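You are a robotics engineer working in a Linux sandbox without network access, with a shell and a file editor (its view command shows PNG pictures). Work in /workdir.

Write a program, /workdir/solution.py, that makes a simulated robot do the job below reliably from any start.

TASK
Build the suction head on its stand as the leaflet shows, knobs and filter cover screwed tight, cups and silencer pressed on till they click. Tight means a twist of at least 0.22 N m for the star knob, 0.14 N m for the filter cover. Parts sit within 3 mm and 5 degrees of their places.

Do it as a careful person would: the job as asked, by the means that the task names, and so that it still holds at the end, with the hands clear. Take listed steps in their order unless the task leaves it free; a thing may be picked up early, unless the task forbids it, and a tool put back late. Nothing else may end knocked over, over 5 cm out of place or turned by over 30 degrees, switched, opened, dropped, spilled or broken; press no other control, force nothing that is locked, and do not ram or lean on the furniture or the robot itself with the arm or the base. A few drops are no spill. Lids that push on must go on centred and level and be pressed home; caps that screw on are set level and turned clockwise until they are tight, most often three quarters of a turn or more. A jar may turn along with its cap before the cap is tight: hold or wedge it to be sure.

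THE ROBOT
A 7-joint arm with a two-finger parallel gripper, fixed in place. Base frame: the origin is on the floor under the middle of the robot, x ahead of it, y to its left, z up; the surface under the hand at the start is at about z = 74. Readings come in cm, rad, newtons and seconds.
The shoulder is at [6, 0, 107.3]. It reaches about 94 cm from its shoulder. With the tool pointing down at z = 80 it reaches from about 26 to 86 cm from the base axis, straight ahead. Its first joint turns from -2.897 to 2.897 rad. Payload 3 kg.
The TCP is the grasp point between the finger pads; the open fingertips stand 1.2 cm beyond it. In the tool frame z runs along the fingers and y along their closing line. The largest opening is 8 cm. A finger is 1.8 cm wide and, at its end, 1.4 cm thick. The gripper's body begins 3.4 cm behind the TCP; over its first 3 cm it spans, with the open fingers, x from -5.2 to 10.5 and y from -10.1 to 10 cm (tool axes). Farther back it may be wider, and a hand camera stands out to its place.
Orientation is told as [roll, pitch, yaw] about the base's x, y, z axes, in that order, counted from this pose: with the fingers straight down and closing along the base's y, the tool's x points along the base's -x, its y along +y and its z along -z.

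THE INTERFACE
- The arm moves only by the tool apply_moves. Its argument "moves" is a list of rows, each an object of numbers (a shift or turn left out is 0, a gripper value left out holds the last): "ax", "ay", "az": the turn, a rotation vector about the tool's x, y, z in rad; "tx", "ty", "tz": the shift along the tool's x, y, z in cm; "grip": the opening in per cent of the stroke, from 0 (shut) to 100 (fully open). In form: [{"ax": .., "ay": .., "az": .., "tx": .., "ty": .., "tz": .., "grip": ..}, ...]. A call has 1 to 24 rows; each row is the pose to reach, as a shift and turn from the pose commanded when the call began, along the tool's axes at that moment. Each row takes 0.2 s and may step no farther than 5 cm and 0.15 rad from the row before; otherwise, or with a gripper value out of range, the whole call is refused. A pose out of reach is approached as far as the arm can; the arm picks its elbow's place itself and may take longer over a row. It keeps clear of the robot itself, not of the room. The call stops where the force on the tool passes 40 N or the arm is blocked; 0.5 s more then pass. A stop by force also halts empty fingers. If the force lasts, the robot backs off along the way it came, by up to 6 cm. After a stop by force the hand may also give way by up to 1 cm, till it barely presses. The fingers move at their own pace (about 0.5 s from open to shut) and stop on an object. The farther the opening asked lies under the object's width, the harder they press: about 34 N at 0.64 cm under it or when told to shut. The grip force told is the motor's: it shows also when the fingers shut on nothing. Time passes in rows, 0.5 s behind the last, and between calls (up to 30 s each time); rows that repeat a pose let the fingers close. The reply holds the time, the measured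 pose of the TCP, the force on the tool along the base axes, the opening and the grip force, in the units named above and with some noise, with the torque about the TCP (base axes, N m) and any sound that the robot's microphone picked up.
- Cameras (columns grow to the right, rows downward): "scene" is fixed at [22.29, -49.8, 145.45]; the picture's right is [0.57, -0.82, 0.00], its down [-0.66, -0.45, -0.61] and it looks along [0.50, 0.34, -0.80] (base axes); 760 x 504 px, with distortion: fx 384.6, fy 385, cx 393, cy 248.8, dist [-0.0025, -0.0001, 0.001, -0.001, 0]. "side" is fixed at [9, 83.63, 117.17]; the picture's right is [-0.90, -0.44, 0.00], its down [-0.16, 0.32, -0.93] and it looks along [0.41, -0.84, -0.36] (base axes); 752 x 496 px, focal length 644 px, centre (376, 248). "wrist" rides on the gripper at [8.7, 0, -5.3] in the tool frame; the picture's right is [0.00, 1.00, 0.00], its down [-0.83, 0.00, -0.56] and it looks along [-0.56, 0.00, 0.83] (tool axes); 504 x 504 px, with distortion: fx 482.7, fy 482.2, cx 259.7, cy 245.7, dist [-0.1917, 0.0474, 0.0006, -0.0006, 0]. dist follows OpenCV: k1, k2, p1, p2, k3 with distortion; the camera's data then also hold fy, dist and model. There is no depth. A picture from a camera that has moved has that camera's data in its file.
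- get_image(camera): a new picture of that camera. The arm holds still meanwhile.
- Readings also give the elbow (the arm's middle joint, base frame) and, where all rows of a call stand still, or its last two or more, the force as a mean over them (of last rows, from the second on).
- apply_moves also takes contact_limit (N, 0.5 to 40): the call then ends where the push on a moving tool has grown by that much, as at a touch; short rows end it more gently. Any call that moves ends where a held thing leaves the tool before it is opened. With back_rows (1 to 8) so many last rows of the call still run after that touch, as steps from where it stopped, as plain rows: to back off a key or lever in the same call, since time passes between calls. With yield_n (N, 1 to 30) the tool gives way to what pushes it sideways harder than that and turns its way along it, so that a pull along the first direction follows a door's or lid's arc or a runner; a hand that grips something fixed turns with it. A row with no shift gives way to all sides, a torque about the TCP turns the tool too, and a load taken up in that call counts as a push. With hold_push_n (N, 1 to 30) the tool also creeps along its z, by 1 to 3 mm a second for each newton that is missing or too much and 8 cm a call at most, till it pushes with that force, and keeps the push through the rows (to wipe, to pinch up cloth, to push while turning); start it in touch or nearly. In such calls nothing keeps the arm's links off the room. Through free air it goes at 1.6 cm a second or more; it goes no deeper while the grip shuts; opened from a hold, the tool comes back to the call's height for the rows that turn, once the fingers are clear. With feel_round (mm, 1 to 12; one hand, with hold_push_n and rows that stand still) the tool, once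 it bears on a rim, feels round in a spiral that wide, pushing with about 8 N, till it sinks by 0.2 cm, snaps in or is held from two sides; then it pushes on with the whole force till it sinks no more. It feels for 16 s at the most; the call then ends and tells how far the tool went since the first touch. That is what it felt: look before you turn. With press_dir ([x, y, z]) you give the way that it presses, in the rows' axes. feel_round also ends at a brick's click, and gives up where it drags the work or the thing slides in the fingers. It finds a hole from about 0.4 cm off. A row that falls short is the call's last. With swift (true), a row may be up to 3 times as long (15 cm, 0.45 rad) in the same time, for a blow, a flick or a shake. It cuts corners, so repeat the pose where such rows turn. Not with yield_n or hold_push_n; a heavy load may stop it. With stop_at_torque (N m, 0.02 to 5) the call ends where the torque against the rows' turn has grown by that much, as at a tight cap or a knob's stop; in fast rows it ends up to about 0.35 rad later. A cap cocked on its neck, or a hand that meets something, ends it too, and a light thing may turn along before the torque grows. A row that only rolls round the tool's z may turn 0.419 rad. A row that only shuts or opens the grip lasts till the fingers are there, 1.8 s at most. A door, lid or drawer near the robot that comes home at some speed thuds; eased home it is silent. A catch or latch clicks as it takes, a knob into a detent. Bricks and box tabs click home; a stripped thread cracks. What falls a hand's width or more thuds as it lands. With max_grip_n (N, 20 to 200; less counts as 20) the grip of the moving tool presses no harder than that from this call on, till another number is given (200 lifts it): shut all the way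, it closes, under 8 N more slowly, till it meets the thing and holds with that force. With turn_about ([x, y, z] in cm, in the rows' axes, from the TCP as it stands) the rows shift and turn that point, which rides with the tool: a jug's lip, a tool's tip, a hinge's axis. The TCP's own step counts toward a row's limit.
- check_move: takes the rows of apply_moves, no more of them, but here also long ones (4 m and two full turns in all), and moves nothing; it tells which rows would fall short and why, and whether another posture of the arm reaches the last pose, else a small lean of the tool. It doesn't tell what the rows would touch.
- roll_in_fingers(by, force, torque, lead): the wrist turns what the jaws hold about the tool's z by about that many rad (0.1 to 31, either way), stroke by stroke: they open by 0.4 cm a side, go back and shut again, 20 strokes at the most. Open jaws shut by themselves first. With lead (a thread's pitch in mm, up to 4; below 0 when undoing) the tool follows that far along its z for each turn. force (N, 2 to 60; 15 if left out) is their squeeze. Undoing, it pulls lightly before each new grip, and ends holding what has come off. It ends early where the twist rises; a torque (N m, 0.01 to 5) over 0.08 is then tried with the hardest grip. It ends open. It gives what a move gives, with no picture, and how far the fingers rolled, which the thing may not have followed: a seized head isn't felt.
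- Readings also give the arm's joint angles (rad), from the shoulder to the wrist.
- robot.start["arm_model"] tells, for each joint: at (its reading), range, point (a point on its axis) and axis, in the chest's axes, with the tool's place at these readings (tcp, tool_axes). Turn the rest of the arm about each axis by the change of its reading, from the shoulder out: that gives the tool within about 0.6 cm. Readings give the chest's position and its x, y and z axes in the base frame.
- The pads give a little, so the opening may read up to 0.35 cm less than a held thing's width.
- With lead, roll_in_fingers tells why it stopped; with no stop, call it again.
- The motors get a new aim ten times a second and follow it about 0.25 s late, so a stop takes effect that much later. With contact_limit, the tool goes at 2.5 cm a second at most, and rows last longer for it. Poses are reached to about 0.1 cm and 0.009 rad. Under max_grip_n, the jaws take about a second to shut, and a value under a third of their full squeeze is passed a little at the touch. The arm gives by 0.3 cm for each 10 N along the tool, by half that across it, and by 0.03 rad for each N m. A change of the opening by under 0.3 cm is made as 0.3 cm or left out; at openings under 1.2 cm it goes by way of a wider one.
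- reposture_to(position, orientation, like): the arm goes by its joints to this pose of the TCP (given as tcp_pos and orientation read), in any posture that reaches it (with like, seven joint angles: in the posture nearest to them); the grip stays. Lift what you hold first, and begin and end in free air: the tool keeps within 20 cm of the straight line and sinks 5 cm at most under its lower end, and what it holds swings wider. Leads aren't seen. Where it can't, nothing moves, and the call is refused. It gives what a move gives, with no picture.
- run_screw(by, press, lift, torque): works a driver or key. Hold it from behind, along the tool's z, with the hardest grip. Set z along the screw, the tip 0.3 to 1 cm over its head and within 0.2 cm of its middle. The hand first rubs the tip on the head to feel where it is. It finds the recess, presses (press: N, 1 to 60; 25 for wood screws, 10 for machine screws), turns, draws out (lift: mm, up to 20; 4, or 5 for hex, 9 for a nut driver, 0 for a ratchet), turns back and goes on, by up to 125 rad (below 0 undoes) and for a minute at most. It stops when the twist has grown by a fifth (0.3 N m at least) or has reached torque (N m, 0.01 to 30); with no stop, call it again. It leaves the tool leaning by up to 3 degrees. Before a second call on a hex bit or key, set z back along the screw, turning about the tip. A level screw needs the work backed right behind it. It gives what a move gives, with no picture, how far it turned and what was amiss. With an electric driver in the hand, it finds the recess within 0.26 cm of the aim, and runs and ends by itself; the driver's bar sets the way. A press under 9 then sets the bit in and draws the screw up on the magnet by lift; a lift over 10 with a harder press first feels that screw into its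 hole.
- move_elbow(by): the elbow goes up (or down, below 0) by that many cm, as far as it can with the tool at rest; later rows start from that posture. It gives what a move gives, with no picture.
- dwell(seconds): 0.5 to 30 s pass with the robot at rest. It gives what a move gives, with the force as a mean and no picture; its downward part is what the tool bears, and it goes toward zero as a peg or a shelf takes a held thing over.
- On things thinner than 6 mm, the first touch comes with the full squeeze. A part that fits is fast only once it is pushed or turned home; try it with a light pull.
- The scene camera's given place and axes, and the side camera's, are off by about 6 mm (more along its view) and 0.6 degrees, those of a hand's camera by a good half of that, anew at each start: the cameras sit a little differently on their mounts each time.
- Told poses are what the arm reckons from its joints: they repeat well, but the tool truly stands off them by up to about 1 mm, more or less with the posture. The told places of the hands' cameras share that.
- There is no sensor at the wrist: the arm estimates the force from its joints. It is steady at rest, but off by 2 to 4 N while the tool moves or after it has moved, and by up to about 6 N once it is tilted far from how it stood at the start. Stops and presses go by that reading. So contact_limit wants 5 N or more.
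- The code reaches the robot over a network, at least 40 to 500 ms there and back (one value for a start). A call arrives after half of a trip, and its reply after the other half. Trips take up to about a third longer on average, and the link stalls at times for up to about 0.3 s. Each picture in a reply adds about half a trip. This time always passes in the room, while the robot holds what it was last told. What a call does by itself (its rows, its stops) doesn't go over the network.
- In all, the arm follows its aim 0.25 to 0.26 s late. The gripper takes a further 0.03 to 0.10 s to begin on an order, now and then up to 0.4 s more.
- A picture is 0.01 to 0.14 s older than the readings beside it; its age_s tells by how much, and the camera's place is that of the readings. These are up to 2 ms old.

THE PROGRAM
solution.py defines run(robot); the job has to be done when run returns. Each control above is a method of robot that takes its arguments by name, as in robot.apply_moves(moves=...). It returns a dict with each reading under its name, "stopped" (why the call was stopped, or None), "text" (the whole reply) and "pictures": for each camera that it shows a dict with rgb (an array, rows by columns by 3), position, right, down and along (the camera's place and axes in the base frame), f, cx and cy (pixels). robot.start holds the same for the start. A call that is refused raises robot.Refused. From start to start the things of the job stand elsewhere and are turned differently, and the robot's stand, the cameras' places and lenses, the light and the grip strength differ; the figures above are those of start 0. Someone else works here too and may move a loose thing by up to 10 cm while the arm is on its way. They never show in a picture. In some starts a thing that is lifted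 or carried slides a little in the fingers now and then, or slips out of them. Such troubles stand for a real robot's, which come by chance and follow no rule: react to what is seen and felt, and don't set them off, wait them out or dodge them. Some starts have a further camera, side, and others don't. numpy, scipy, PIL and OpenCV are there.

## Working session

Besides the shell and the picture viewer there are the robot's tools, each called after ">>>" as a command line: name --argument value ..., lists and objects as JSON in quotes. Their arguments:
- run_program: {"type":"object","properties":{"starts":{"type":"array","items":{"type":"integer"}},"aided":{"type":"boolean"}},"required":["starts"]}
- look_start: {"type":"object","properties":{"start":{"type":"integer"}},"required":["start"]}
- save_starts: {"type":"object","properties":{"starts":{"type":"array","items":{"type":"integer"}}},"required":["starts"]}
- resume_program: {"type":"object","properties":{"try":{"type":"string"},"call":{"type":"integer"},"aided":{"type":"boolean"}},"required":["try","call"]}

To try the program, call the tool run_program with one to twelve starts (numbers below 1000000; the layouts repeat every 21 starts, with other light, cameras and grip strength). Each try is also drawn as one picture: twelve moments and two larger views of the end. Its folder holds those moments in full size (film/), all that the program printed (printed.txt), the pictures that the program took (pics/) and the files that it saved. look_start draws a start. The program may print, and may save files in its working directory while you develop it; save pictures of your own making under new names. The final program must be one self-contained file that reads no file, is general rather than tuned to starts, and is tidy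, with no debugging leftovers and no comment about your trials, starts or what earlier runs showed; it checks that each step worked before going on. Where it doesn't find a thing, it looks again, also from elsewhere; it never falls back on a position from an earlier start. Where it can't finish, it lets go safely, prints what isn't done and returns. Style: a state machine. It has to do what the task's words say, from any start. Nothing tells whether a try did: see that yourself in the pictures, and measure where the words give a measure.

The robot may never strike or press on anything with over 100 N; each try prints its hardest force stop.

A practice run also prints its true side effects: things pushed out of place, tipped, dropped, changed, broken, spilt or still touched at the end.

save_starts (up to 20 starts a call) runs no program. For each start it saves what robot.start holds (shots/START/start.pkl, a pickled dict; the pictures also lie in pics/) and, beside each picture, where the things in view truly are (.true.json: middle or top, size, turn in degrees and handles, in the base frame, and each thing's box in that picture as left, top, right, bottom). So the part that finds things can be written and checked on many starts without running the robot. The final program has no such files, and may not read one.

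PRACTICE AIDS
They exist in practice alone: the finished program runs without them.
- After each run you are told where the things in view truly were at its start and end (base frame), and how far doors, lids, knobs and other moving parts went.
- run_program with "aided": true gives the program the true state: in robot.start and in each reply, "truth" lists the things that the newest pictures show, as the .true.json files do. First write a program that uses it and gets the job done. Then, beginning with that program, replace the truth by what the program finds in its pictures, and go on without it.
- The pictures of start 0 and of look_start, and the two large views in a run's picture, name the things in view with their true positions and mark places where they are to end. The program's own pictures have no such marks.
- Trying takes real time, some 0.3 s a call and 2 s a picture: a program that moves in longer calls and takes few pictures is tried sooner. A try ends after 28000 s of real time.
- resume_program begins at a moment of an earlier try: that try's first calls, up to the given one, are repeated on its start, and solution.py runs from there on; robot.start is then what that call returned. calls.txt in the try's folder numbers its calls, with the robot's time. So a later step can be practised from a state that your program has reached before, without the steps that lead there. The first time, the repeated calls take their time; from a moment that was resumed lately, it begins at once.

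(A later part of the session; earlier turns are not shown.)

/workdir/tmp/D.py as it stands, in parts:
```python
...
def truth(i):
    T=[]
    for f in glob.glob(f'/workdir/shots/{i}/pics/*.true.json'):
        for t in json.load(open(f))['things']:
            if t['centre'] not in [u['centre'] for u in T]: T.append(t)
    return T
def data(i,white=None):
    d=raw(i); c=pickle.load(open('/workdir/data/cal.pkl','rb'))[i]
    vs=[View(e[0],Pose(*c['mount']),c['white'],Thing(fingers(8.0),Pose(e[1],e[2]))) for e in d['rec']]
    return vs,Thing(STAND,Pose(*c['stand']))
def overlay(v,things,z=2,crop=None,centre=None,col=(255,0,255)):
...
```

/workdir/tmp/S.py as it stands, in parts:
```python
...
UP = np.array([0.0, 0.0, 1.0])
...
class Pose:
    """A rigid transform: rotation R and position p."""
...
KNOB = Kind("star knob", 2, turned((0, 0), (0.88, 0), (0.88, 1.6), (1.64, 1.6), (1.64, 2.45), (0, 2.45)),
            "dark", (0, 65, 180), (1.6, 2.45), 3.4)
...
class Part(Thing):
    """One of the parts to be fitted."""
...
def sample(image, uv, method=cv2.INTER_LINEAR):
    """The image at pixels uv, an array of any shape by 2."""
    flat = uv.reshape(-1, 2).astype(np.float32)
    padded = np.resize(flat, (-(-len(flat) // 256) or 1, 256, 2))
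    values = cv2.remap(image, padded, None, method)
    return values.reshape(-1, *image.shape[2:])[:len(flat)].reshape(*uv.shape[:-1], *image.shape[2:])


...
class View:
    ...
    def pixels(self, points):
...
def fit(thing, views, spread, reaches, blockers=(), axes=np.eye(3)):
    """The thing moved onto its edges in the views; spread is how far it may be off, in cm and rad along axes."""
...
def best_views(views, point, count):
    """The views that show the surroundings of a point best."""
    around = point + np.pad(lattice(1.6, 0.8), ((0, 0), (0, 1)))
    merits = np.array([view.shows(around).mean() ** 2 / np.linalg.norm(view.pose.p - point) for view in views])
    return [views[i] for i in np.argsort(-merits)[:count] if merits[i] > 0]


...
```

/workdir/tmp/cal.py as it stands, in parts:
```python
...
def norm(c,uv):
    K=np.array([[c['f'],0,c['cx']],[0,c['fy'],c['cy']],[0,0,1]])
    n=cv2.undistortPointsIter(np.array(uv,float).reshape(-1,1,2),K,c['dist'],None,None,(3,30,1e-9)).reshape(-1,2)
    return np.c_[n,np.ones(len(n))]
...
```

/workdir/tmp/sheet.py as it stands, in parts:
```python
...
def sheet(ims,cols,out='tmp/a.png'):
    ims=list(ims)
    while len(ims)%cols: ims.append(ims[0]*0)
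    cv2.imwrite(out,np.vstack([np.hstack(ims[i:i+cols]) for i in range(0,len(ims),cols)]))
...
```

```bash
cd /workdir; cat src/e_arm.py src/f_plan.py; cat tmp/D.py tmp/t10.py tmp/t11.py; cat solution.py
```

```text
# ---------------------------------------------------------------- moving the arm

class Setback(Exception):
    """A step did not go as planned; the job goes on from a fresh look."""


def between(start, end, step=4.5, swing=0.14):
    """Poses on the straight way from start (left out) to end, so many cm and rad apart at most."""
    rotvec = rotvec_of(end.R @ start.R.T)
    count = int(max(np.linalg.norm(end.p - start.p) / step, np.linalg.norm(rotvec) / swing)) + 1
    return [start.nudged(np.append(end.p - start.p, rotvec) * (i + 1) / count) for i in range(count)]


def gap(a, b):
    """How far two poses lie apart, with 0.1 rad counted as 1 cm."""
    return np.linalg.norm(a.p - b.p) + 10 * np.linalg.norm(rotvec_of(a.R @ b.R.T))


class Arm:
    """The robot's controls in terms of poses, with the latest readings."""

    ROWS = 24

    def __init__(self, robot):
        self.robot = robot
        self.take(robot.start)
        self.aim = self.pose

    def take(self, reply):
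        self.pose = Pose(Rotation.from_euler("xyz", reply["orientation"]).as_matrix() @ TOOL_DOWN, reply["tcp_pos"])
        self.joints = np.array(reply["joint angles"])
        self.width = reply["width"]
        self.force, self.moment = np.array(reply["ft_force"]), np.array(reply["moment"])
        self.stopped = reply["stopped"]
        self.heard = " ".join(line for line in reply["text"].splitlines() if line.startswith("heard"))

    def rows(self, poses):
        steps = [self.aim.inv @ pose for pose in poses]
        return [dict(zip(("tx", "ty", "tz", "ax", "ay", "az"), map(float, [*step.p, *rotvec_of(step.R)])))
                for step in steps]

    def follow(self, poses, opening=None, **options):
        """Passes through the poses; tells whether it got to the last without a stop."""
        for first in range(0, len(poses), self.ROWS):
            batch = poses[first:first + self.ROWS]
            rows = self.rows(batch)
            if opening is not None:
                rows = [dict(row, grip=float(np.clip(100 * opening / FULL_OPENING, 0, 100))) for row in rows]
            self.take(self.robot.apply_moves(moves=rows, **options))
            strayed = gap(self.pose, batch[-1]) > 1.5
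            self.aim = self.pose if self.stopped or strayed or "hold_push_n" in options else batch[-1]
            if self.stopped or strayed:
                return False
        return True

    def line(self, pose, step=4.5, opening=None, **options):
        return self.follow(between(self.aim, pose, step), opening, **options)

    def shift(self, shift, step=4.5, **options):
        return self.line(self.aim.shifted(shift), step, **options)

    def grip(self, opening):
        self.follow([self.aim], opening)
# ---------------------------------------------------------------- keeping clear

class Room:
    """What is in the hand's way: flat supports above the table, and a cloud of points on everything else."""

    def __init__(self, table, supports, cloud):
        self.table, self.supports, self.cloud = table, supports, cloud

    def clearance(self, pose, opening, load=None):
        """The least gap in cm between the room and the hand, with its load (a shape in the tool frame)."""
        shapes = [HAND_BODY, fingers(round(opening, 1))] + ([load] if load else [])
        corners = pose(np.vstack([shape.corners for shape in shapes]))
        rims = np.vstack([corners] + [pose(box.lines[0]) for box in shapes[1].solids])
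        least = min([rims[:, 2].min() - self.table] + [support.distance(rims).min() for support in self.supports])
        near = self.cloud[((self.cloud > corners.min(0) - 3.0) & (self.cloud < corners.max(0) + 3.0)).all(1)]
        if len(near):
            local = pose.inv(near)
            for box in (box for shape in shapes for box in shape.solids):
                over = np.abs(local - box.centre) - box.half
                close = over[over.max(1) < min(least, 3.0)]
                if len(close):
                    least = min(least, (np.linalg.norm(np.maximum(close, 0), axis=1) + np.minimum(close.max(1), 0)).min())
        return min(least, 3.0)

    def arm_clearance(self, points, axes):
        """The same for the wrist and forearm, from the joints' points and axes."""
        elbow, wrist, last = points[3], points[5], points[6]
        balls = [wrist, last, wrist + 7.0 * axes[5], wrist - 7.0 * axes[5], *np.linspace(elbow, wrist, 5)[:-1]]
        high = self.cloud[self.cloud[:, 2] > min(ball[2] for ball in balls) - 10.0]
        return min(np.linalg.norm(high - ball, axis=1).min(initial=ball[2] - self.table) for ball in balls) - 6.5


class Planner:
    """Finds tool poses and ways that the arm reaches and that keep clear of a room."""

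    def __init__(self, arm):
        self.arm = arm
        self.kinematics = Kinematics(arm.robot.start)

    def postures(self, poses, seed=None):
        """Joint angles for the poses, and how much room each leaves to the joints' ends (below 0: out of reach)."""
        R, p = np.array([pose.R for pose in poses]), np.array([pose.p for pose in poses])
        q, reached = self.kinematics.solve(R, p, seed)
        ease = np.minimum(q - self.kinematics.low, self.kinematics.high - q)
        ease[:, 3] -= np.where(q[:, 3] < 1.5, 0.35, 0.0)
        hand = np.stack([p + R @ point for point in ([0, 0, 0], [11, 0, -6], [0, 10, -7], [0, -10, -7])], 1)
        off_trunk = np.linalg.norm((hand - self.kinematics.shoulder)[..., :2], axis=2).min(1) > 16.0
        return q, np.where(reached & off_trunk, ease.min(1) - 0.15, -1.0)

    def arm_clearance(self, room, q):
        _, _, points, axes = self.kinematics.forward(q[None])
        return room.arm_clearance(points[0], axes[0])

    def viewpoint(self, room, target, distance, yaw, lean, lowest=0.0):
        """A tool pose near that yaw and lean from which the camera looks at target."""
        turns = sorted(itertools.product(np.arange(-12, 12) * np.pi / 12, np.arange(-0.3, 0.91, 0.15)),
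                       key=lambda way: 0.4 * abs(way[0]) + abs(way[1] - lean))
        poses = []
        for swing, tip in turns:
            R = tool_axes(yaw + swing, tip)
            p = target - R @ (LENS + distance * SIGHT_LINE)
            poses.append(Pose(R, p - R @ SIGHT_LINE * min(0.0, p[2] - lowest) / (R @ SIGHT_LINE)[2]))
        for pose, q, ease in zip(poses, *self.postures(poses)):
            if ease > 0.1 and min(room.clearance(pose, FULL_OPENING), self.arm_clearance(room, q)) > 2.0:
                return pose
        return None

    def route(self, room, goal, opening, load=None):
        """Poses that lead to goal: up, across by the joints, and down, as low as is clear."""
        start = self.arm.aim
        for height in room.table + np.array([0.0, 10.0, 15.0, 20.0, 25.0, 32.0, 40.0]):
            up, over = (pose.shifted(UP * max(0.0, height - pose.p[2])) for pose in (start, goal))
            (q_up,), (ease_up,) = self.postures([up], [self.arm.joints])
            (q_over,), (ease_over,) = self.postures([over])
            if up.p[2] > start.p[2] and ease_up < -0.5 or ease_over < -0.5:
                continue
            q = q_up + np.outer(np.linspace(0, 1, 120), q_over - q_up)
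            R, p, _, _ = self.kinematics.forward(q)
            across, q_across = [up], [q_up]
            for i in range(1, len(q) - 1):
                if len(between(across[-1], Pose(R[i + 1], p[i + 1]))) > 1:
                    across.append(Pose(R[i], p[i]))
                    q_across.append(q[i])
            way = []
            for pose in [up] + across + [over, over, goal]:
                way += between(way[-1] if way else start, pose)
            margins = [min(2.5, 0.4 * min(gap(pose, start), gap(pose, goal)) - 0.3) for pose in way]
            if (all(margin < 0 or room.clearance(pose, opening, load) > margin for pose, margin in zip(way, margins))
                    and all(self.arm_clearance(room, q) > 0.5 for q in q_across[1:])):
                return way
        return None
from S import *
import pickle,time,json,glob
from sheet import sheet
np.set_printoptions(precision=2,suppress=True,linewidth=170)
def raw(i): return pickle.load(open(f'/workdir/data/{i}.pkl','rb'))
def truth(i):
    T=[]
    for f in glob.glob(f'/workdir/shots/{i}/pics/*.true.json'):
        for t in json.load(open(f))['things']:
            if t['centre'] not in [u['centre'] for u in T]: T.append(t)
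    return T
def data(i,white=None):
    d=raw(i); c=pickle.load(open('/workdir/data/cal.pkl','rb'))[i]
    vs=[View(e[0],Pose(*c['mount']),c['white'],Thing(fingers(8.0),Pose(e[1],e[2]))) for e in d['rec']]
    return vs,Thing(STAND,Pose(*c['stand']))
def overlay(v,things,z=2,crop=None,centre=None,col=(255,0,255)):
    im=cv2.resize(((v.rgb[:,:,::-1]/255.)**.75*255).astype(np.uint8),None,fx=z,fy=z,interpolation=cv2.INTER_CUBIC)
    for t in things:
        pts,_=t.edges(v.pose.p); uv=v.pixels(pts[v.shows(pts)])
        for u in uv: cv2.circle(im,tuple(np.round(((u+.5)*z-.5)*8).astype(int)),6,col,-1,cv2.LINE_AA,3)
    if crop:
        c=(v.pixels(things[0].pose(things[0].shape.middle) if centre is None else centre)+.5)*z
        im=cv2.getRectSubPix(im,(crop,crop),tuple(c))
    return im
NAMES={'cross arm':ARM,'plunger spring':SPRING,'brass collar':COLLAR,'filter element':FILTER,'vacuum ejector':EJECTOR,'star knob':KNOB,'bellows cup':CUP}
from D import *
import sys
BEAM=Shape(*STAND.solids[1:])
def det(i):
    vs,st=data(i); t=time.time()
    vs=[v.without([Thing(BEAM,st.pose)]) for v in vs]
    plan=Plan(st.pose); trays=find_trays(plan,vs)
    sup=[Thing(Shape(t.shape.solids[0]),t.pose) for t in trays]+[Thing(Shape(PLATE),st.pose)]
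    L=st.pose.inv(plan.points); allowed=(L[...,0]>-23.5)&(L[...,0]<29)&(abs(L[...,1])<59)
    edge=np.min([abs((np.abs(s.pose.inv(plan.points))-s.shape.solids[0].half)[...,:2].max(-1)) for s in sup],0)
    def levels(spot):
        d=min((np.abs(s.pose.inv(spot))-s.shape.solids[0].half)[:2].max() for s in sup)
        return [st.pose.p[2]+h for h,ok in ((0,d>-1.5),(1,d<1.5)) if ok]
    C=[]
    for k in KINDS: C+=[(s,p.kind.name,p.pose.R,p.pose.p,likeness(p,best_views(vs,p.middle,4),terms=True)) for s,p in candidates(k,plan,vs,allowed,levels)]
    pickle.dump((C,[(t.pose.R,t.pose.p) for t in trays]),open(f'/workdir/data/c{i}.pkl','wb')); print(i,len(trays),len(C),'%.0fs'%(time.time()-t),flush=True)
if __name__=='__main__':
    for i in map(int,sys.argv[1:]): det(i)
from D import *
import sys
K={k.name:k for k in KINDS}
for i in map(int,sys.argv[1:]):
    C,_=pickle.load(open(f'/workdir/data/c{i}.pkl','rb')); T=truth(i); acc=[]; rej={}
    for s,n,R,p,tm in sorted(C,key=lambda c:-c[0]):
        P=Part(K[n],Pose(R,p))
        if any(overlap(P,a[1]) for a in acc): continue
        if sum(a[1].kind is P.kind for a in acc)<P.kind.count: acc.append((s,P,tm))
        else: rej.setdefault(n,s)
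    o=f'{i}: '
    for k in KINDS:
        o+=k.name[:3]+'['
        for s,P,tm in acc:
            if P.kind is k:
                t=[t for t in T if NAMES[t['name']] is k]; d=[np.linalg.norm(P.middle-u['centre']) for u in t]; tilt=np.degrees(np.arccos(P.pose.axis[2]))
                o+='%d'%(s*100)
                if d and min(d)<3:
                    u=t[np.argmin(d)]
                    if min(d)>.25: o+='(e%.1f)'%min(d)
                    if u['tilt']>3 or tilt>3: o+='(t%d/%d)'%(tilt,u['tilt'])
                else: o+=('?' if len(t)>=k.count else '')+('(t%d)'%tilt if tilt>3 else '')
                o+=' '
        o+='|%d] '%(rej.get(k.name,0)*100)
    print(o)
import sys; sys.path.insert(0,'/workdir/tmp')
from S import *
import time,pickle
def run(robot):
    t0=time.time(); arm=Arm(robot); pl=Planner(arm)
    sc,P=stand_guess(View(robot.start['pictures']['scene']))
    if sc<.3: P=Pose(turn_z(np.pi/4),[49.5,37,74])
    room=Room(74,[],np.zeros((0,3))); rec=[]
    def look(target,dist,yaw,lean,lowest):
        g=pl.viewpoint(room,target,dist,yaw,lean,lowest)
        if g is None: print('noview',target); return
        way=pl.route(room,g,8)
        if way is None: print('noroute'); return
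        ok=arm.follow(way); q,_=pl.postures([g])
        if not ok: print('short',arm.stopped,gap(arm.pose,g))
        pic=robot.get_image(camera='wrist')['pictures']['wrist']; rec.append((pic,arm.pose.R,arm.pose.p,arm.joints,q[0],g.R,g.p)); return pic
    pic=look(P.p+5*UP,36,bearing(P.p-[6,0,0]),.3,107)
    sc2,P=stand_guess(View(pic)); a=bearing(P.R[:,0])
    ys=np.linspace(-47,47,6)
    for x,yy in ((-9,ys),(15,ys[::-1])):
        for y in yy:
            t=P([x,y,0]); look(t,40,bearing(t-[6,0,0]),.3,107)
    room=Room(74,[],P(np.vstack([STAND.skin,Box((22,-60,0),(23,60,31)).skin(2.)])))
    for t,da,lean in (((0,0,5),-1.2,.45),((-3,0,3),0,-.2),((0,0,5),1.2,.15),((3,0,3),np.pi,-.1),((0,0,5),2.2,.6)):
        look(P(t),28,a+da,lean,90)
    pickle.dump(dict(rec=rec,stand=(P.R,P.p),start=robot.start),open('rec.pkl','wb'))
    print(round(sc,2),round(sc2,2),len(rec),time.strftime('%H:%M:%S',time.localtime(t0)),time.strftime('%H:%M:%S'),robot.dwell(seconds=.5)['clock'])
    if abs(P.p[1]-41)<2:
        r=robot.check_move(moves=[dict(tx=-5),dict(tx=-70),dict(tx=45)]); print(r)
```

View /workdir/start0/pics/000_scene.png

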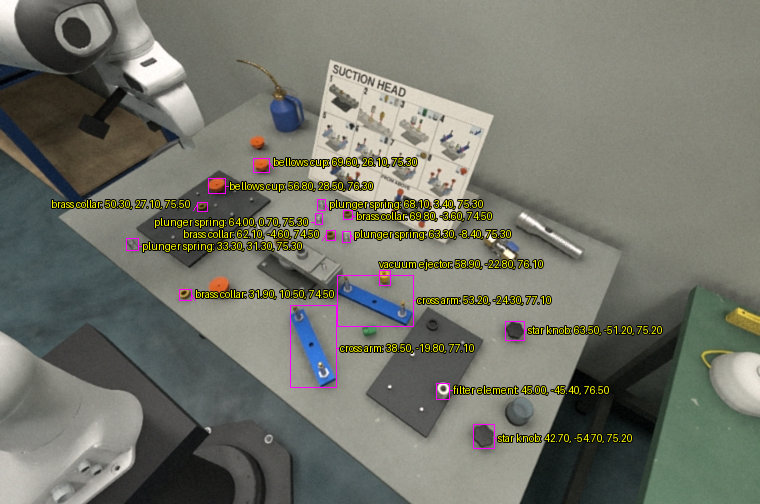

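```bash
cd /workdir; ls tmp shots/0 shots/0/pics data | head -150; cat tmp/dev.py | head -120; cat build.py tmp/sheet.py
```

```text
data:
1.pkl
10.pkl
11.pkl
12.pkl
13.pkl
14.pkl
15.pkl
16.pkl
17.pkl
18.pkl
19.pkl
2.pkl
20.pkl
21.pkl
3.pkl
4.pkl
5.pkl
6.pkl
7.pkl
8.pkl
9.pkl
c16.pkl
c20.pkl
cal.pkl

shots/0:
pics
start.pkl

shots/0/pics:
000_scene.json
000_scene.png
000_scene.true.json
000_side.json
000_side.png
000_side.true.json
000_wrist.json
000_wrist.png
000_wrist.true.json

tmp:
D.py
P1.pkl
S.py
TR.pkl
__pycache__
a.png
b.png
c.png
cal.py
dev.py
geo.py
geo1.py
geo2.py
kin1.py
sc0.png
sc12.png
sc14.png
sc16.png
sc20.png
sc4.png
sc8.png
sheet.py
stands.pkl
t1.py
t10.py
t11.py
t2.py
t3.py
t4.py
t5.py
t6.py
t7.py
t8.py
t9.py
tri.py
truth.txt
util.py
import numpy as np, os, time, json
from scipy.spatial.transform import Rotation as Rot
R0=np.diag([-1.,1,-1])
def rpy2R(o): return Rot.from_euler('xyz',o).as_matrix()@R0
class A:
    def __init__(s,robot):
        s.r=robot; s.last=robot.start; s.sync(); s.f=open('log.txt','a')
    def log(s,*a): print(*a,file=s.f,flush=True)
    def sync(s):
        s.p=np.array(s.last['tcp_pos'],float); s.R=rpy2R(s.last['orientation'])
    def show(s,tag=''):
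        l=s.last
        print(tag,l['clock'],l['tcp_pos'],l['orientation'],'F',l['ft_force'],'M',l['moment'],'w',l['width'],l['finger_force'],l['stopped'],[x for x in l['text'].split('\n') if x.split(':')[0] not in ('clock','tcp_pos','orientation','ft_force','moment','width','finger_force','joint angles','elbow','chest position','chest axes',"joints allow a turn about the tool's z of")])
    def go(s,p,R=None,grip=None,step=4,hold=0,**kw):
        p=np.array(p,float)
        if R is None: R=s.R
        tot=Rot.from_matrix(s.R.T@R).as_rotvec()
        while True:
            d=s.R.T@(p-s.p); rv=Rot.from_matrix(s.R.T@R).as_rotvec()
            n=int(max(np.ceil(np.linalg.norm(d)/step),np.ceil(np.linalg.norm(rv)/0.14),1))
            m=min(n,24-hold)
            rows=[]
            for i in list(range(1,m+1))+[m]*hold:
                a=rv*i/n;t=d*i/n
                row=dict(ax=a[0],ay=a[1],az=a[2],tx=t[0],ty=t[1],tz=t[2])
                if grip is not None: row['grip']=grip
                rows.append({k:float(v) for k,v in row.items()})
            s.last=s.r.apply_moves(moves=rows,**kw)
            s.p=s.p+s.R@d*m/n; s.R=s.R@Rot.from_rotvec(rv*m/n).as_matrix()
            if s.last['stopped']: s.sync(); break
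            if m==n: break
        s.log(s.p.round(2),s.last['tcp_pos'],s.last['orientation'],s.last['stopped'],s.last['ft_force'])
        return s.last
    def grip(s,g,**kw):
        s.last=s.r.apply_moves(moves=[dict(grip=g)],**kw); return s.last
    def pic(s): return s.r.get_image(camera='wrist')['pictures']['wrist']
    def look(s,target,dist,yaw,pitch,roll=0):
        R=rpy2R([roll,pitch,yaw])
        cam=np.array(target)-dist*R@np.array([-0.56,0,0.83])
        s.go(cam-R@np.array([8.7,0,-5.3]),R)
        return s.pic()
    def fine(s,p,R=None):
        s.go(p,R)
        for k in range(3):
            e=np.array(p)-s.last['tcp_pos']
            if np.hypot(*e[:2])<.035: break
            s.go(s.p+e*[.8,.8,0])
    def pick(s,P,yaw=0,g=70,**kw):
        R=rpy2R([0,0,yaw]); s.go([s.p[0],s.p[1],max(s.p[2],92)],grip=g); s.go([P[0],P[1],92],R); s.go([P[0],P[1],P[2]+3]); s.fine(P); s.grip(0,**kw); s.show('grip')
        s.go([P[0],P[1],92]); 
    def curve(s,dz,n,fmax=25):
        for i in range(n):
            s.go(s.p+[0,0,-dz],hold=2); l=s.last
            print('  %.2f F%s M%s'%(l['tcp_pos'][2],l['ft_force'],l['moment']),[x for x in l['text'].split('\n') if 'sound' in x or 'click' in x or 'hear' in x] or '',l['stopped'] or '')
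            if l['ft_force'][2]>fmax or l['stopped']: break
    def extra(s):
        l=s.last
        return [x[:200] for x in l['text'].split('\n') if x.split(':')[0] not in ('clock','tcp_pos','orientation','ft_force','moment','width','finger_force','joint angles','elbow','chest position','chest axes',"joints allow a turn about the tool's z of",'mean force') and not x.startswith('stopped in')]
    def show(s,tag=''):
        l=s.last
        print(tag,'t%.0f/%.0f'%(l['clock'],time.time()-T0),l['tcp_pos'],l['orientation'],'F',l['ft_force'],'M',l['moment'],'w',l['width'],l['finger_force'],(l['stopped'] or '')[:70],s.extra() or '')
T0=time.time()
def stroke(a,P,g,n=11,y0=2.7):
    a.go(P,rpy2R([0,0,1.0]),grip=g); a.go(P,rpy2R([0,0,y0])); a.grip(0); print('w',a.last['width'],end=' ')
    big=0
    for i in range(n):
        a.last=a.r.apply_moves(moves=[dict(az=.2),dict(az=.4)],hold_push_n=4); l=a.last
        print('%.2f z%.2f M%.2f'%(l['orientation'][2],l['tcp_pos'][2],l['moment'][2]),*a.extra(),l['stopped'] or '',end='| ')
        big+=l['moment'][2]>.28
        if big>=3: break
    a.show('end')
    a.grip(g); a.sync(); a.go(a.p,rpy2R([0,0,0]))
    return big>=2
import glob,sys
out=sys.argv[1] if len(sys.argv)>1 else 'tmp/S.py'
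open('/workdir/'+out,'w').write('\n\n'.join(open(f).read().rstrip('\n')+'\n' for f in sorted(glob.glob('/workdir/src/*.py'))))
import cv2,glob,sys,numpy as np
def sheet(ims,cols,out='tmp/a.png'):
    ims=list(ims)
    while len(ims)%cols: ims.append(ims[0]*0)
    cv2.imwrite(out,np.vstack([np.hstack(ims[i:i+cols]) for i in range(0,len(ims),cols)]))
if __name__=='__main__':
    d=sys.argv[1]; a,b=int(sys.argv[2]),int(sys.argv[3]); cols=int(sys.argv[4]); out=sys.argv[5]
    sc=float(sys.argv[6]) if len(sys.argv)>6 else 1
    fs=sorted(glob.glob(d+'/pics/*wrist.png'),key=lambda f:int(f.split('/')[-1].split('_')[0])); print(len(fs))
    ims=[]
    for i,f in list(enumerate(fs))[a:b]:
        im=cv2.imread(f); im=cv2.resize(im,None,fx=sc,fy=sc,interpolation=cv2.INTER_AREA if sc<1 else cv2.INTER_CUBIC); cv2.putText(im,str(i),(5,20),0,.7,(0,255,255),2); ims.append(im)
    sheet(ims,cols,out)
```

```bash
cd /workdir; python3 build.py; cat > tmp/t12.py <<'E'
from D import *
import sys
name=sys.argv[1]; ims=[]
for i in map(int,sys.argv[2].split(',')):
    vs,st=data(i); 
    for t in truth(i):
        if t['name']!=name: continue
        c=np.array(t['centre'])
        for v in best_views(vs[:13],c,2):
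            im=overlay(v,[],3,120,c); cv2.putText(im,'%d t%d'%(i,t['tilt']),(2,12),0,.4,(0,255,255)); ims.append(im)
sheet(ims,12,'/workdir/tmp/a.png')
E
cd tmp; python3 t12.py 'plunger spring' 1,2,3,4,5,6,7,8,9,10,16,20
```

```text
(no output)
```

View /workdir/tmp/a.png

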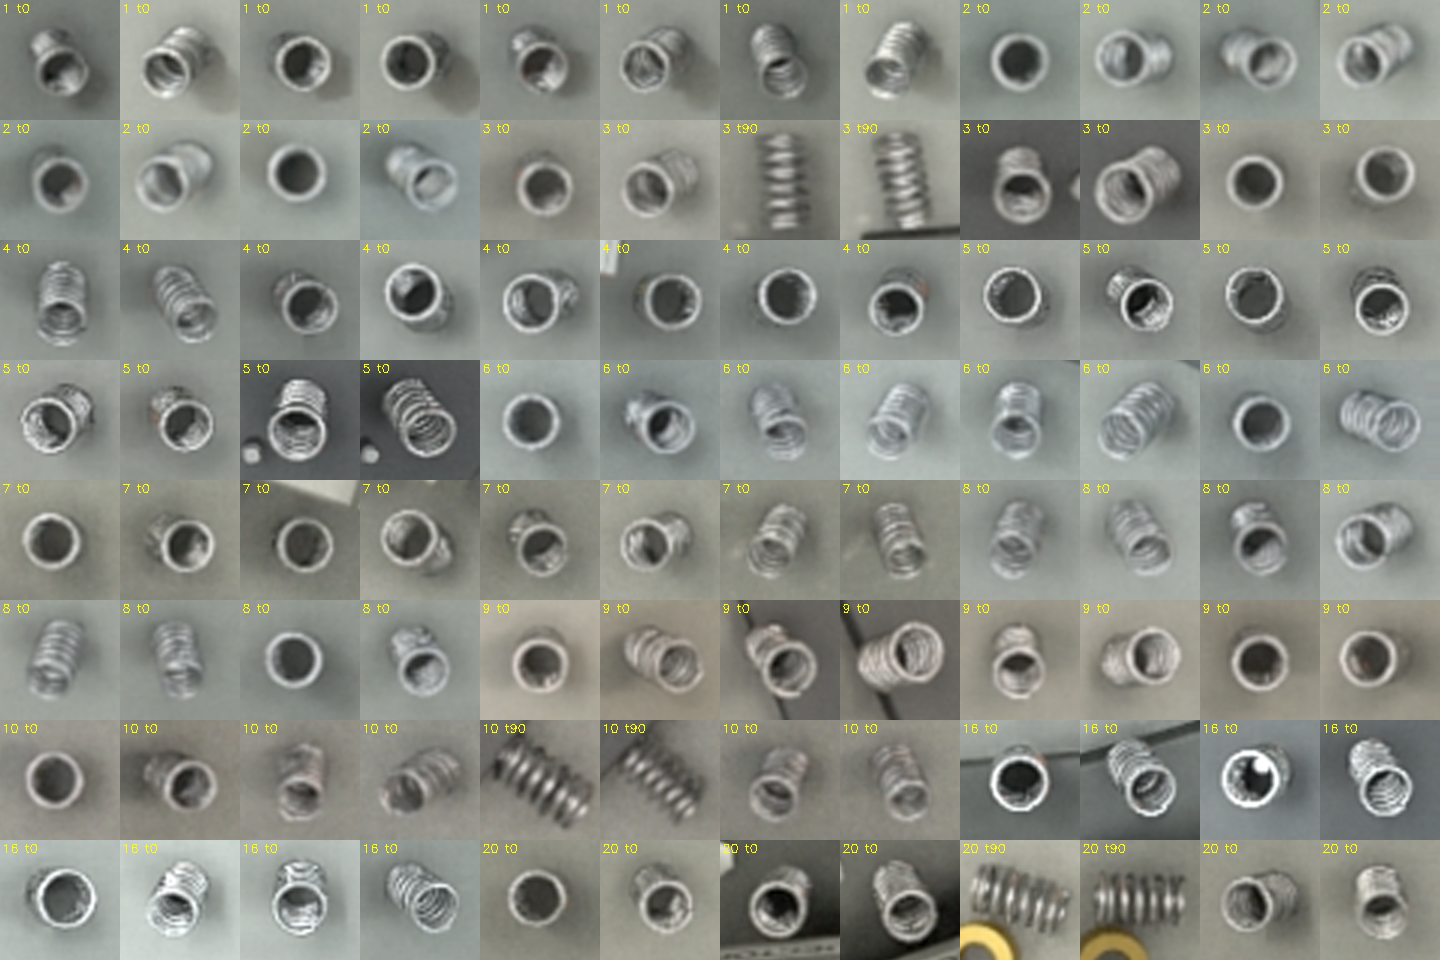

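```bash
cd /workdir/tmp; python3 t12.py 'filter element' 1,2,3,4,5,6,7,8,9,10,11,12,13,14,15,16,17,18,19,20,21; cp a.png b.png; cat > t13.py <<'E'
from D import *
for i in range(1,22):
    T=truth(i); print(i,len(T),[(t['name'][:9],int(t['tilt']),round(t['centre'][2]-74,1)) for t in T if t['tilt']>2])
E
python3 t13.py; python3 t12.py 'star knob' 1,2,3,4,5,6,7,8,9,10,11,12,13,14,15,16,17,18,19,20,21; python3 -c "
import cv2,numpy as np
cv2.imwrite('a.png',np.vstack([cv2.imread('b.png'),cv2.imread('a.png')]))"
```

```text
1 16 []
2 16 [('bellows c', 59, 1.5)]
3 16 [('plunger s', 90, 0.7)]
4 16 [('vacuum ej', 91, 1.1)]
5 16 [('filter el', 90, 0.9)]
6 16 []
7 16 []
8 16 [('brass col', 43, 1.1)]
9 16 []
10 16 [('plunger s', 90, 0.7)]
11 16 []
12 16 []
13 16 []
14 16 [('plunger s', 90, 0.7), ('brass col', 45, 1.1), ('brass col', 45, 1.1), ('vacuum ej', 91, 1.1)]
15 16 []
16 16 [('bellows c', 56, 1.4)]
17 16 []
18 16 [('plunger s', 90, 0.7)]
19 16 []
20 16 [('brass col', 90, 1.0), ('plunger s', 90, 0.7), ('vacuum ej', 91, 1.1), ('bellows c', 60, 1.5)]
21 16 []
```

View /workdir/tmp/a.png

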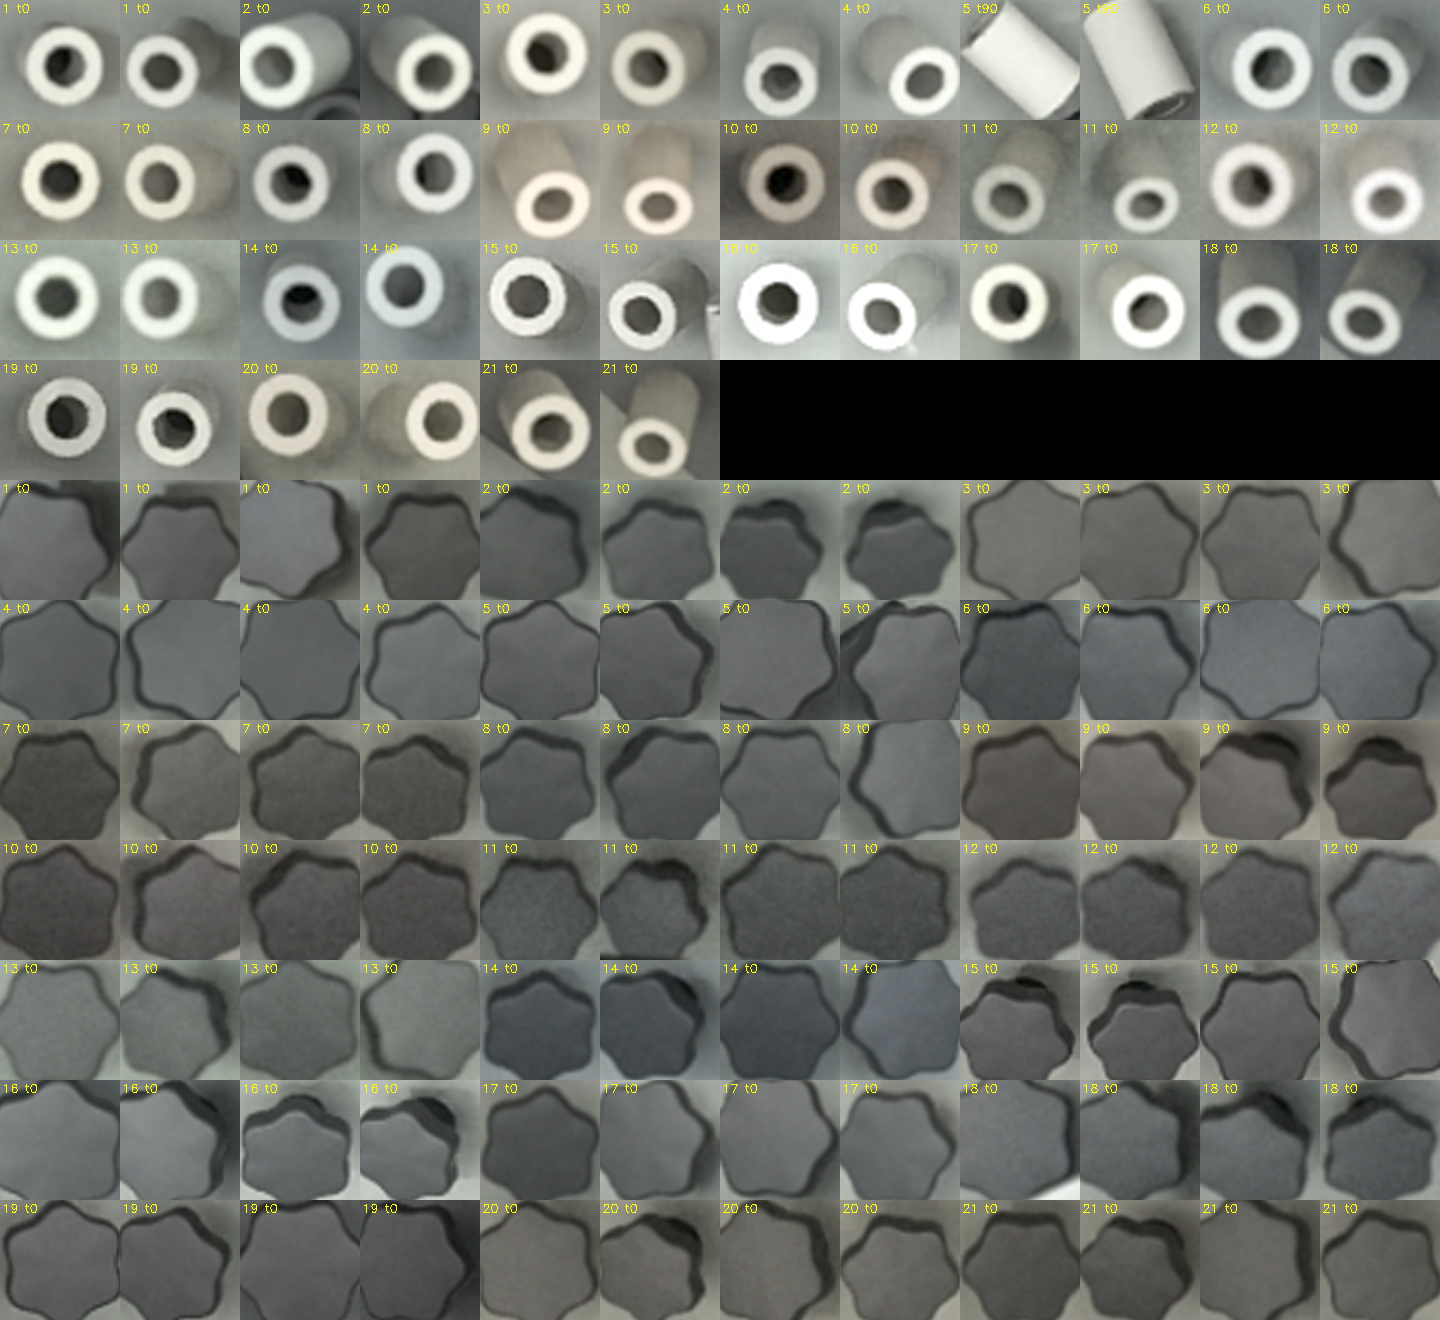

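```bash
cd /workdir/tmp; cat > t14.py <<'E'
from D import *
import sys
def bare(v):
    h,s,val=v.hsv
    plain=(cv2.GaussianBlur(np.linalg.norm(v.grain,axis=2),(0,0),1.0)<0.45)&(s<0.13)&(val<1.3)
    m=cv2.morphologyEx(plain.astype(np.uint8),cv2.MORPH_OPEN,np.ones((9,9)))
    n,lab,st,_=cv2.connectedComponentsWithStats(m)
    big=st[:,4]>6000; big[0]=False
    return big[lab].astype(np.uint8)
if __name__=='__main__':
    ims=[]
    for i in map(int,sys.argv[1].split(',')):
        vs,st=data(i)
        for k in (0,3,8,9,10,11):
            v=vs[k]; im=overlay(v,[],1); b=bare(v)>0; im[b,1]=np.minimum(im[b,1].astype(int)+50,255); ims.append(cv2.resize(im,(252,252),interpolation=cv2.INTER_AREA))
    sheet(ims,6,'/workdir/tmp/a.png')
E
python3 t14.py 1,5,9,12,16
```

```text
(no output)
```

View /workdir/tmp/a.png

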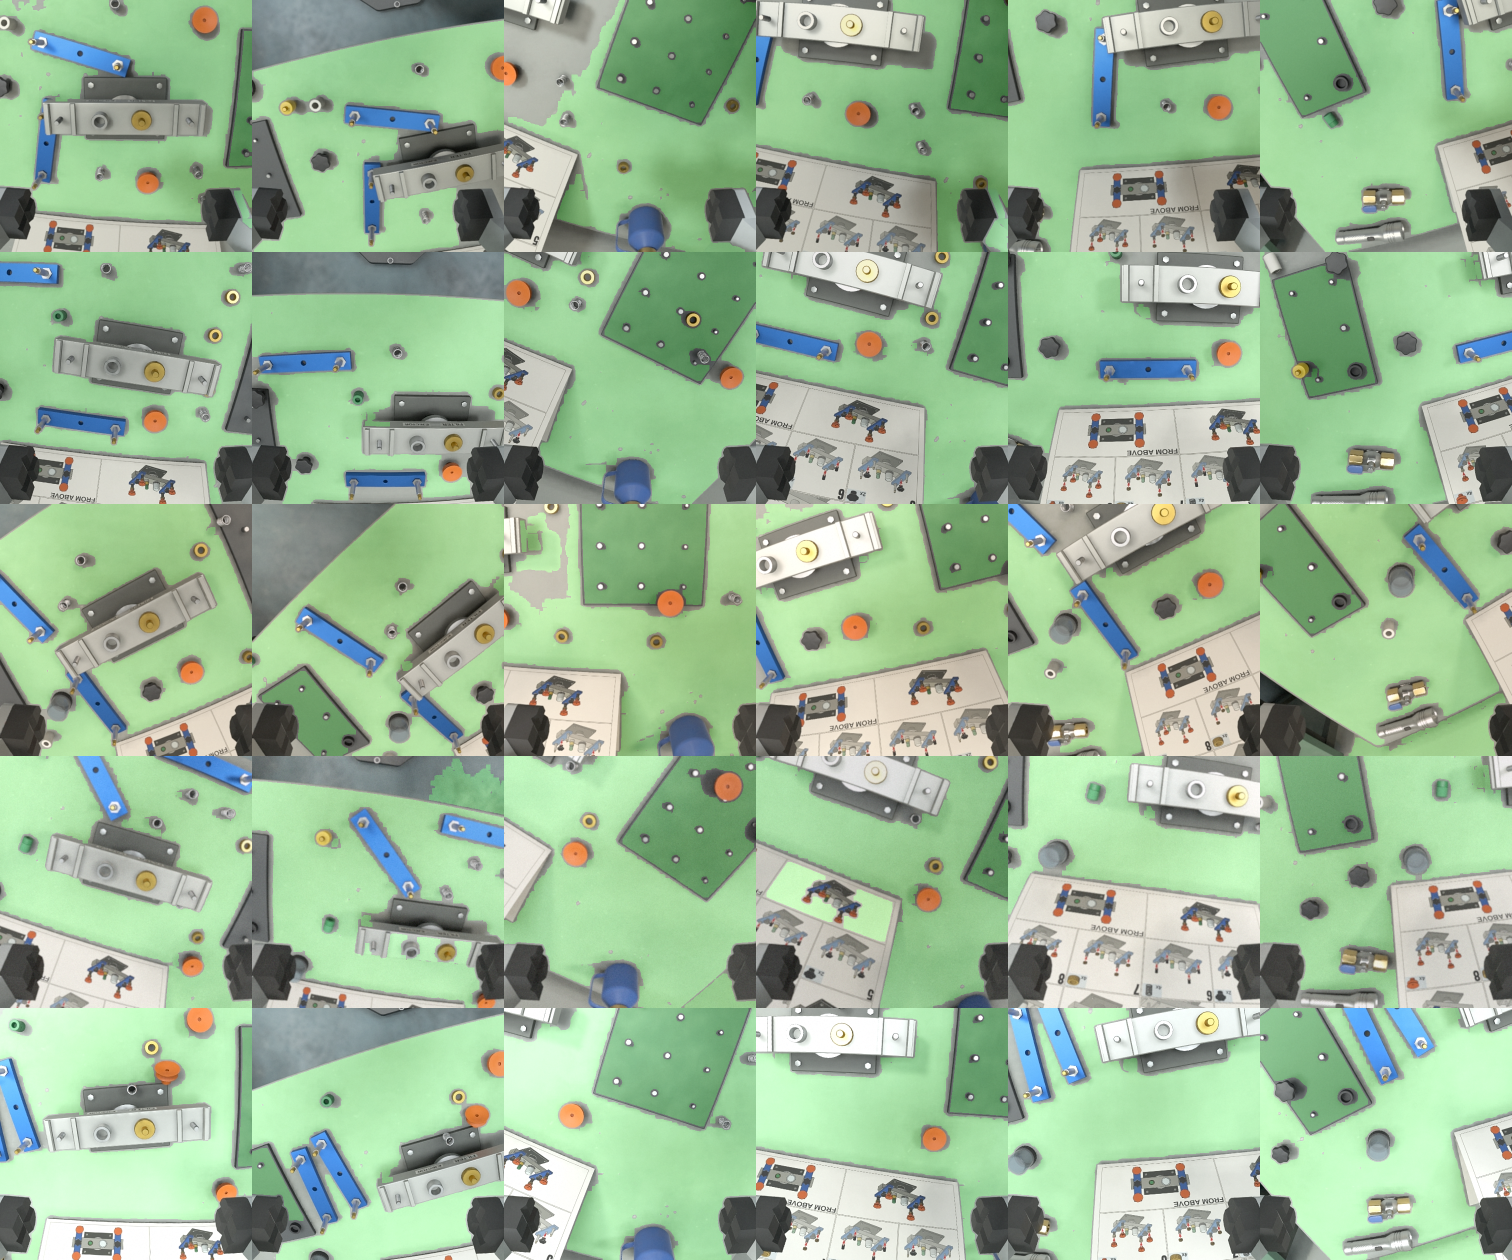

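```bash
cd /workdir/tmp; cat > t15.py <<'E'
from D import *
ims=[]; prof=[]
for i in range(1,22):
    vs,st=data(i)
    for t in truth(i):
        if t['name']!='star knob': continue
        c=np.array(t['centre']); v=best_views(vs,c,1)[0]
        if np.linalg.norm(v.pose.p-c)>36 or c[2]>75.6: continue
        top=np.array([c[0],c[1],st.pose.p[2]+2.45])
        p=fit(Part(KNOB,Pose(None,top-2.45*UP)),[v],[.3,.3,.01,1e-4,1e-4,1e-4],(6,5,5,5)); top=p.pose.p+2.45*UP
        g=np.stack(np.meshgrid(*[np.arange(-2.4,2.4,.02)]*2),-1); im=sample(v.rgb,v.pixels(top+np.pad(g,((0,0),(0,0),(0,1)))),cv2.INTER_CUBIC)
        im=np.clip(im[:,:,::-1]*2,0,255).astype(np.uint8).copy()
        for r in (1.5,1.8): cv2.circle(im,(120,120),int(r/.02),(0,255,255),1)
        ims.append(im)
sheet(ims[:12],6,'/workdir/tmp/a.png')
E
python3 t15.py
```

```text
(no output)
```

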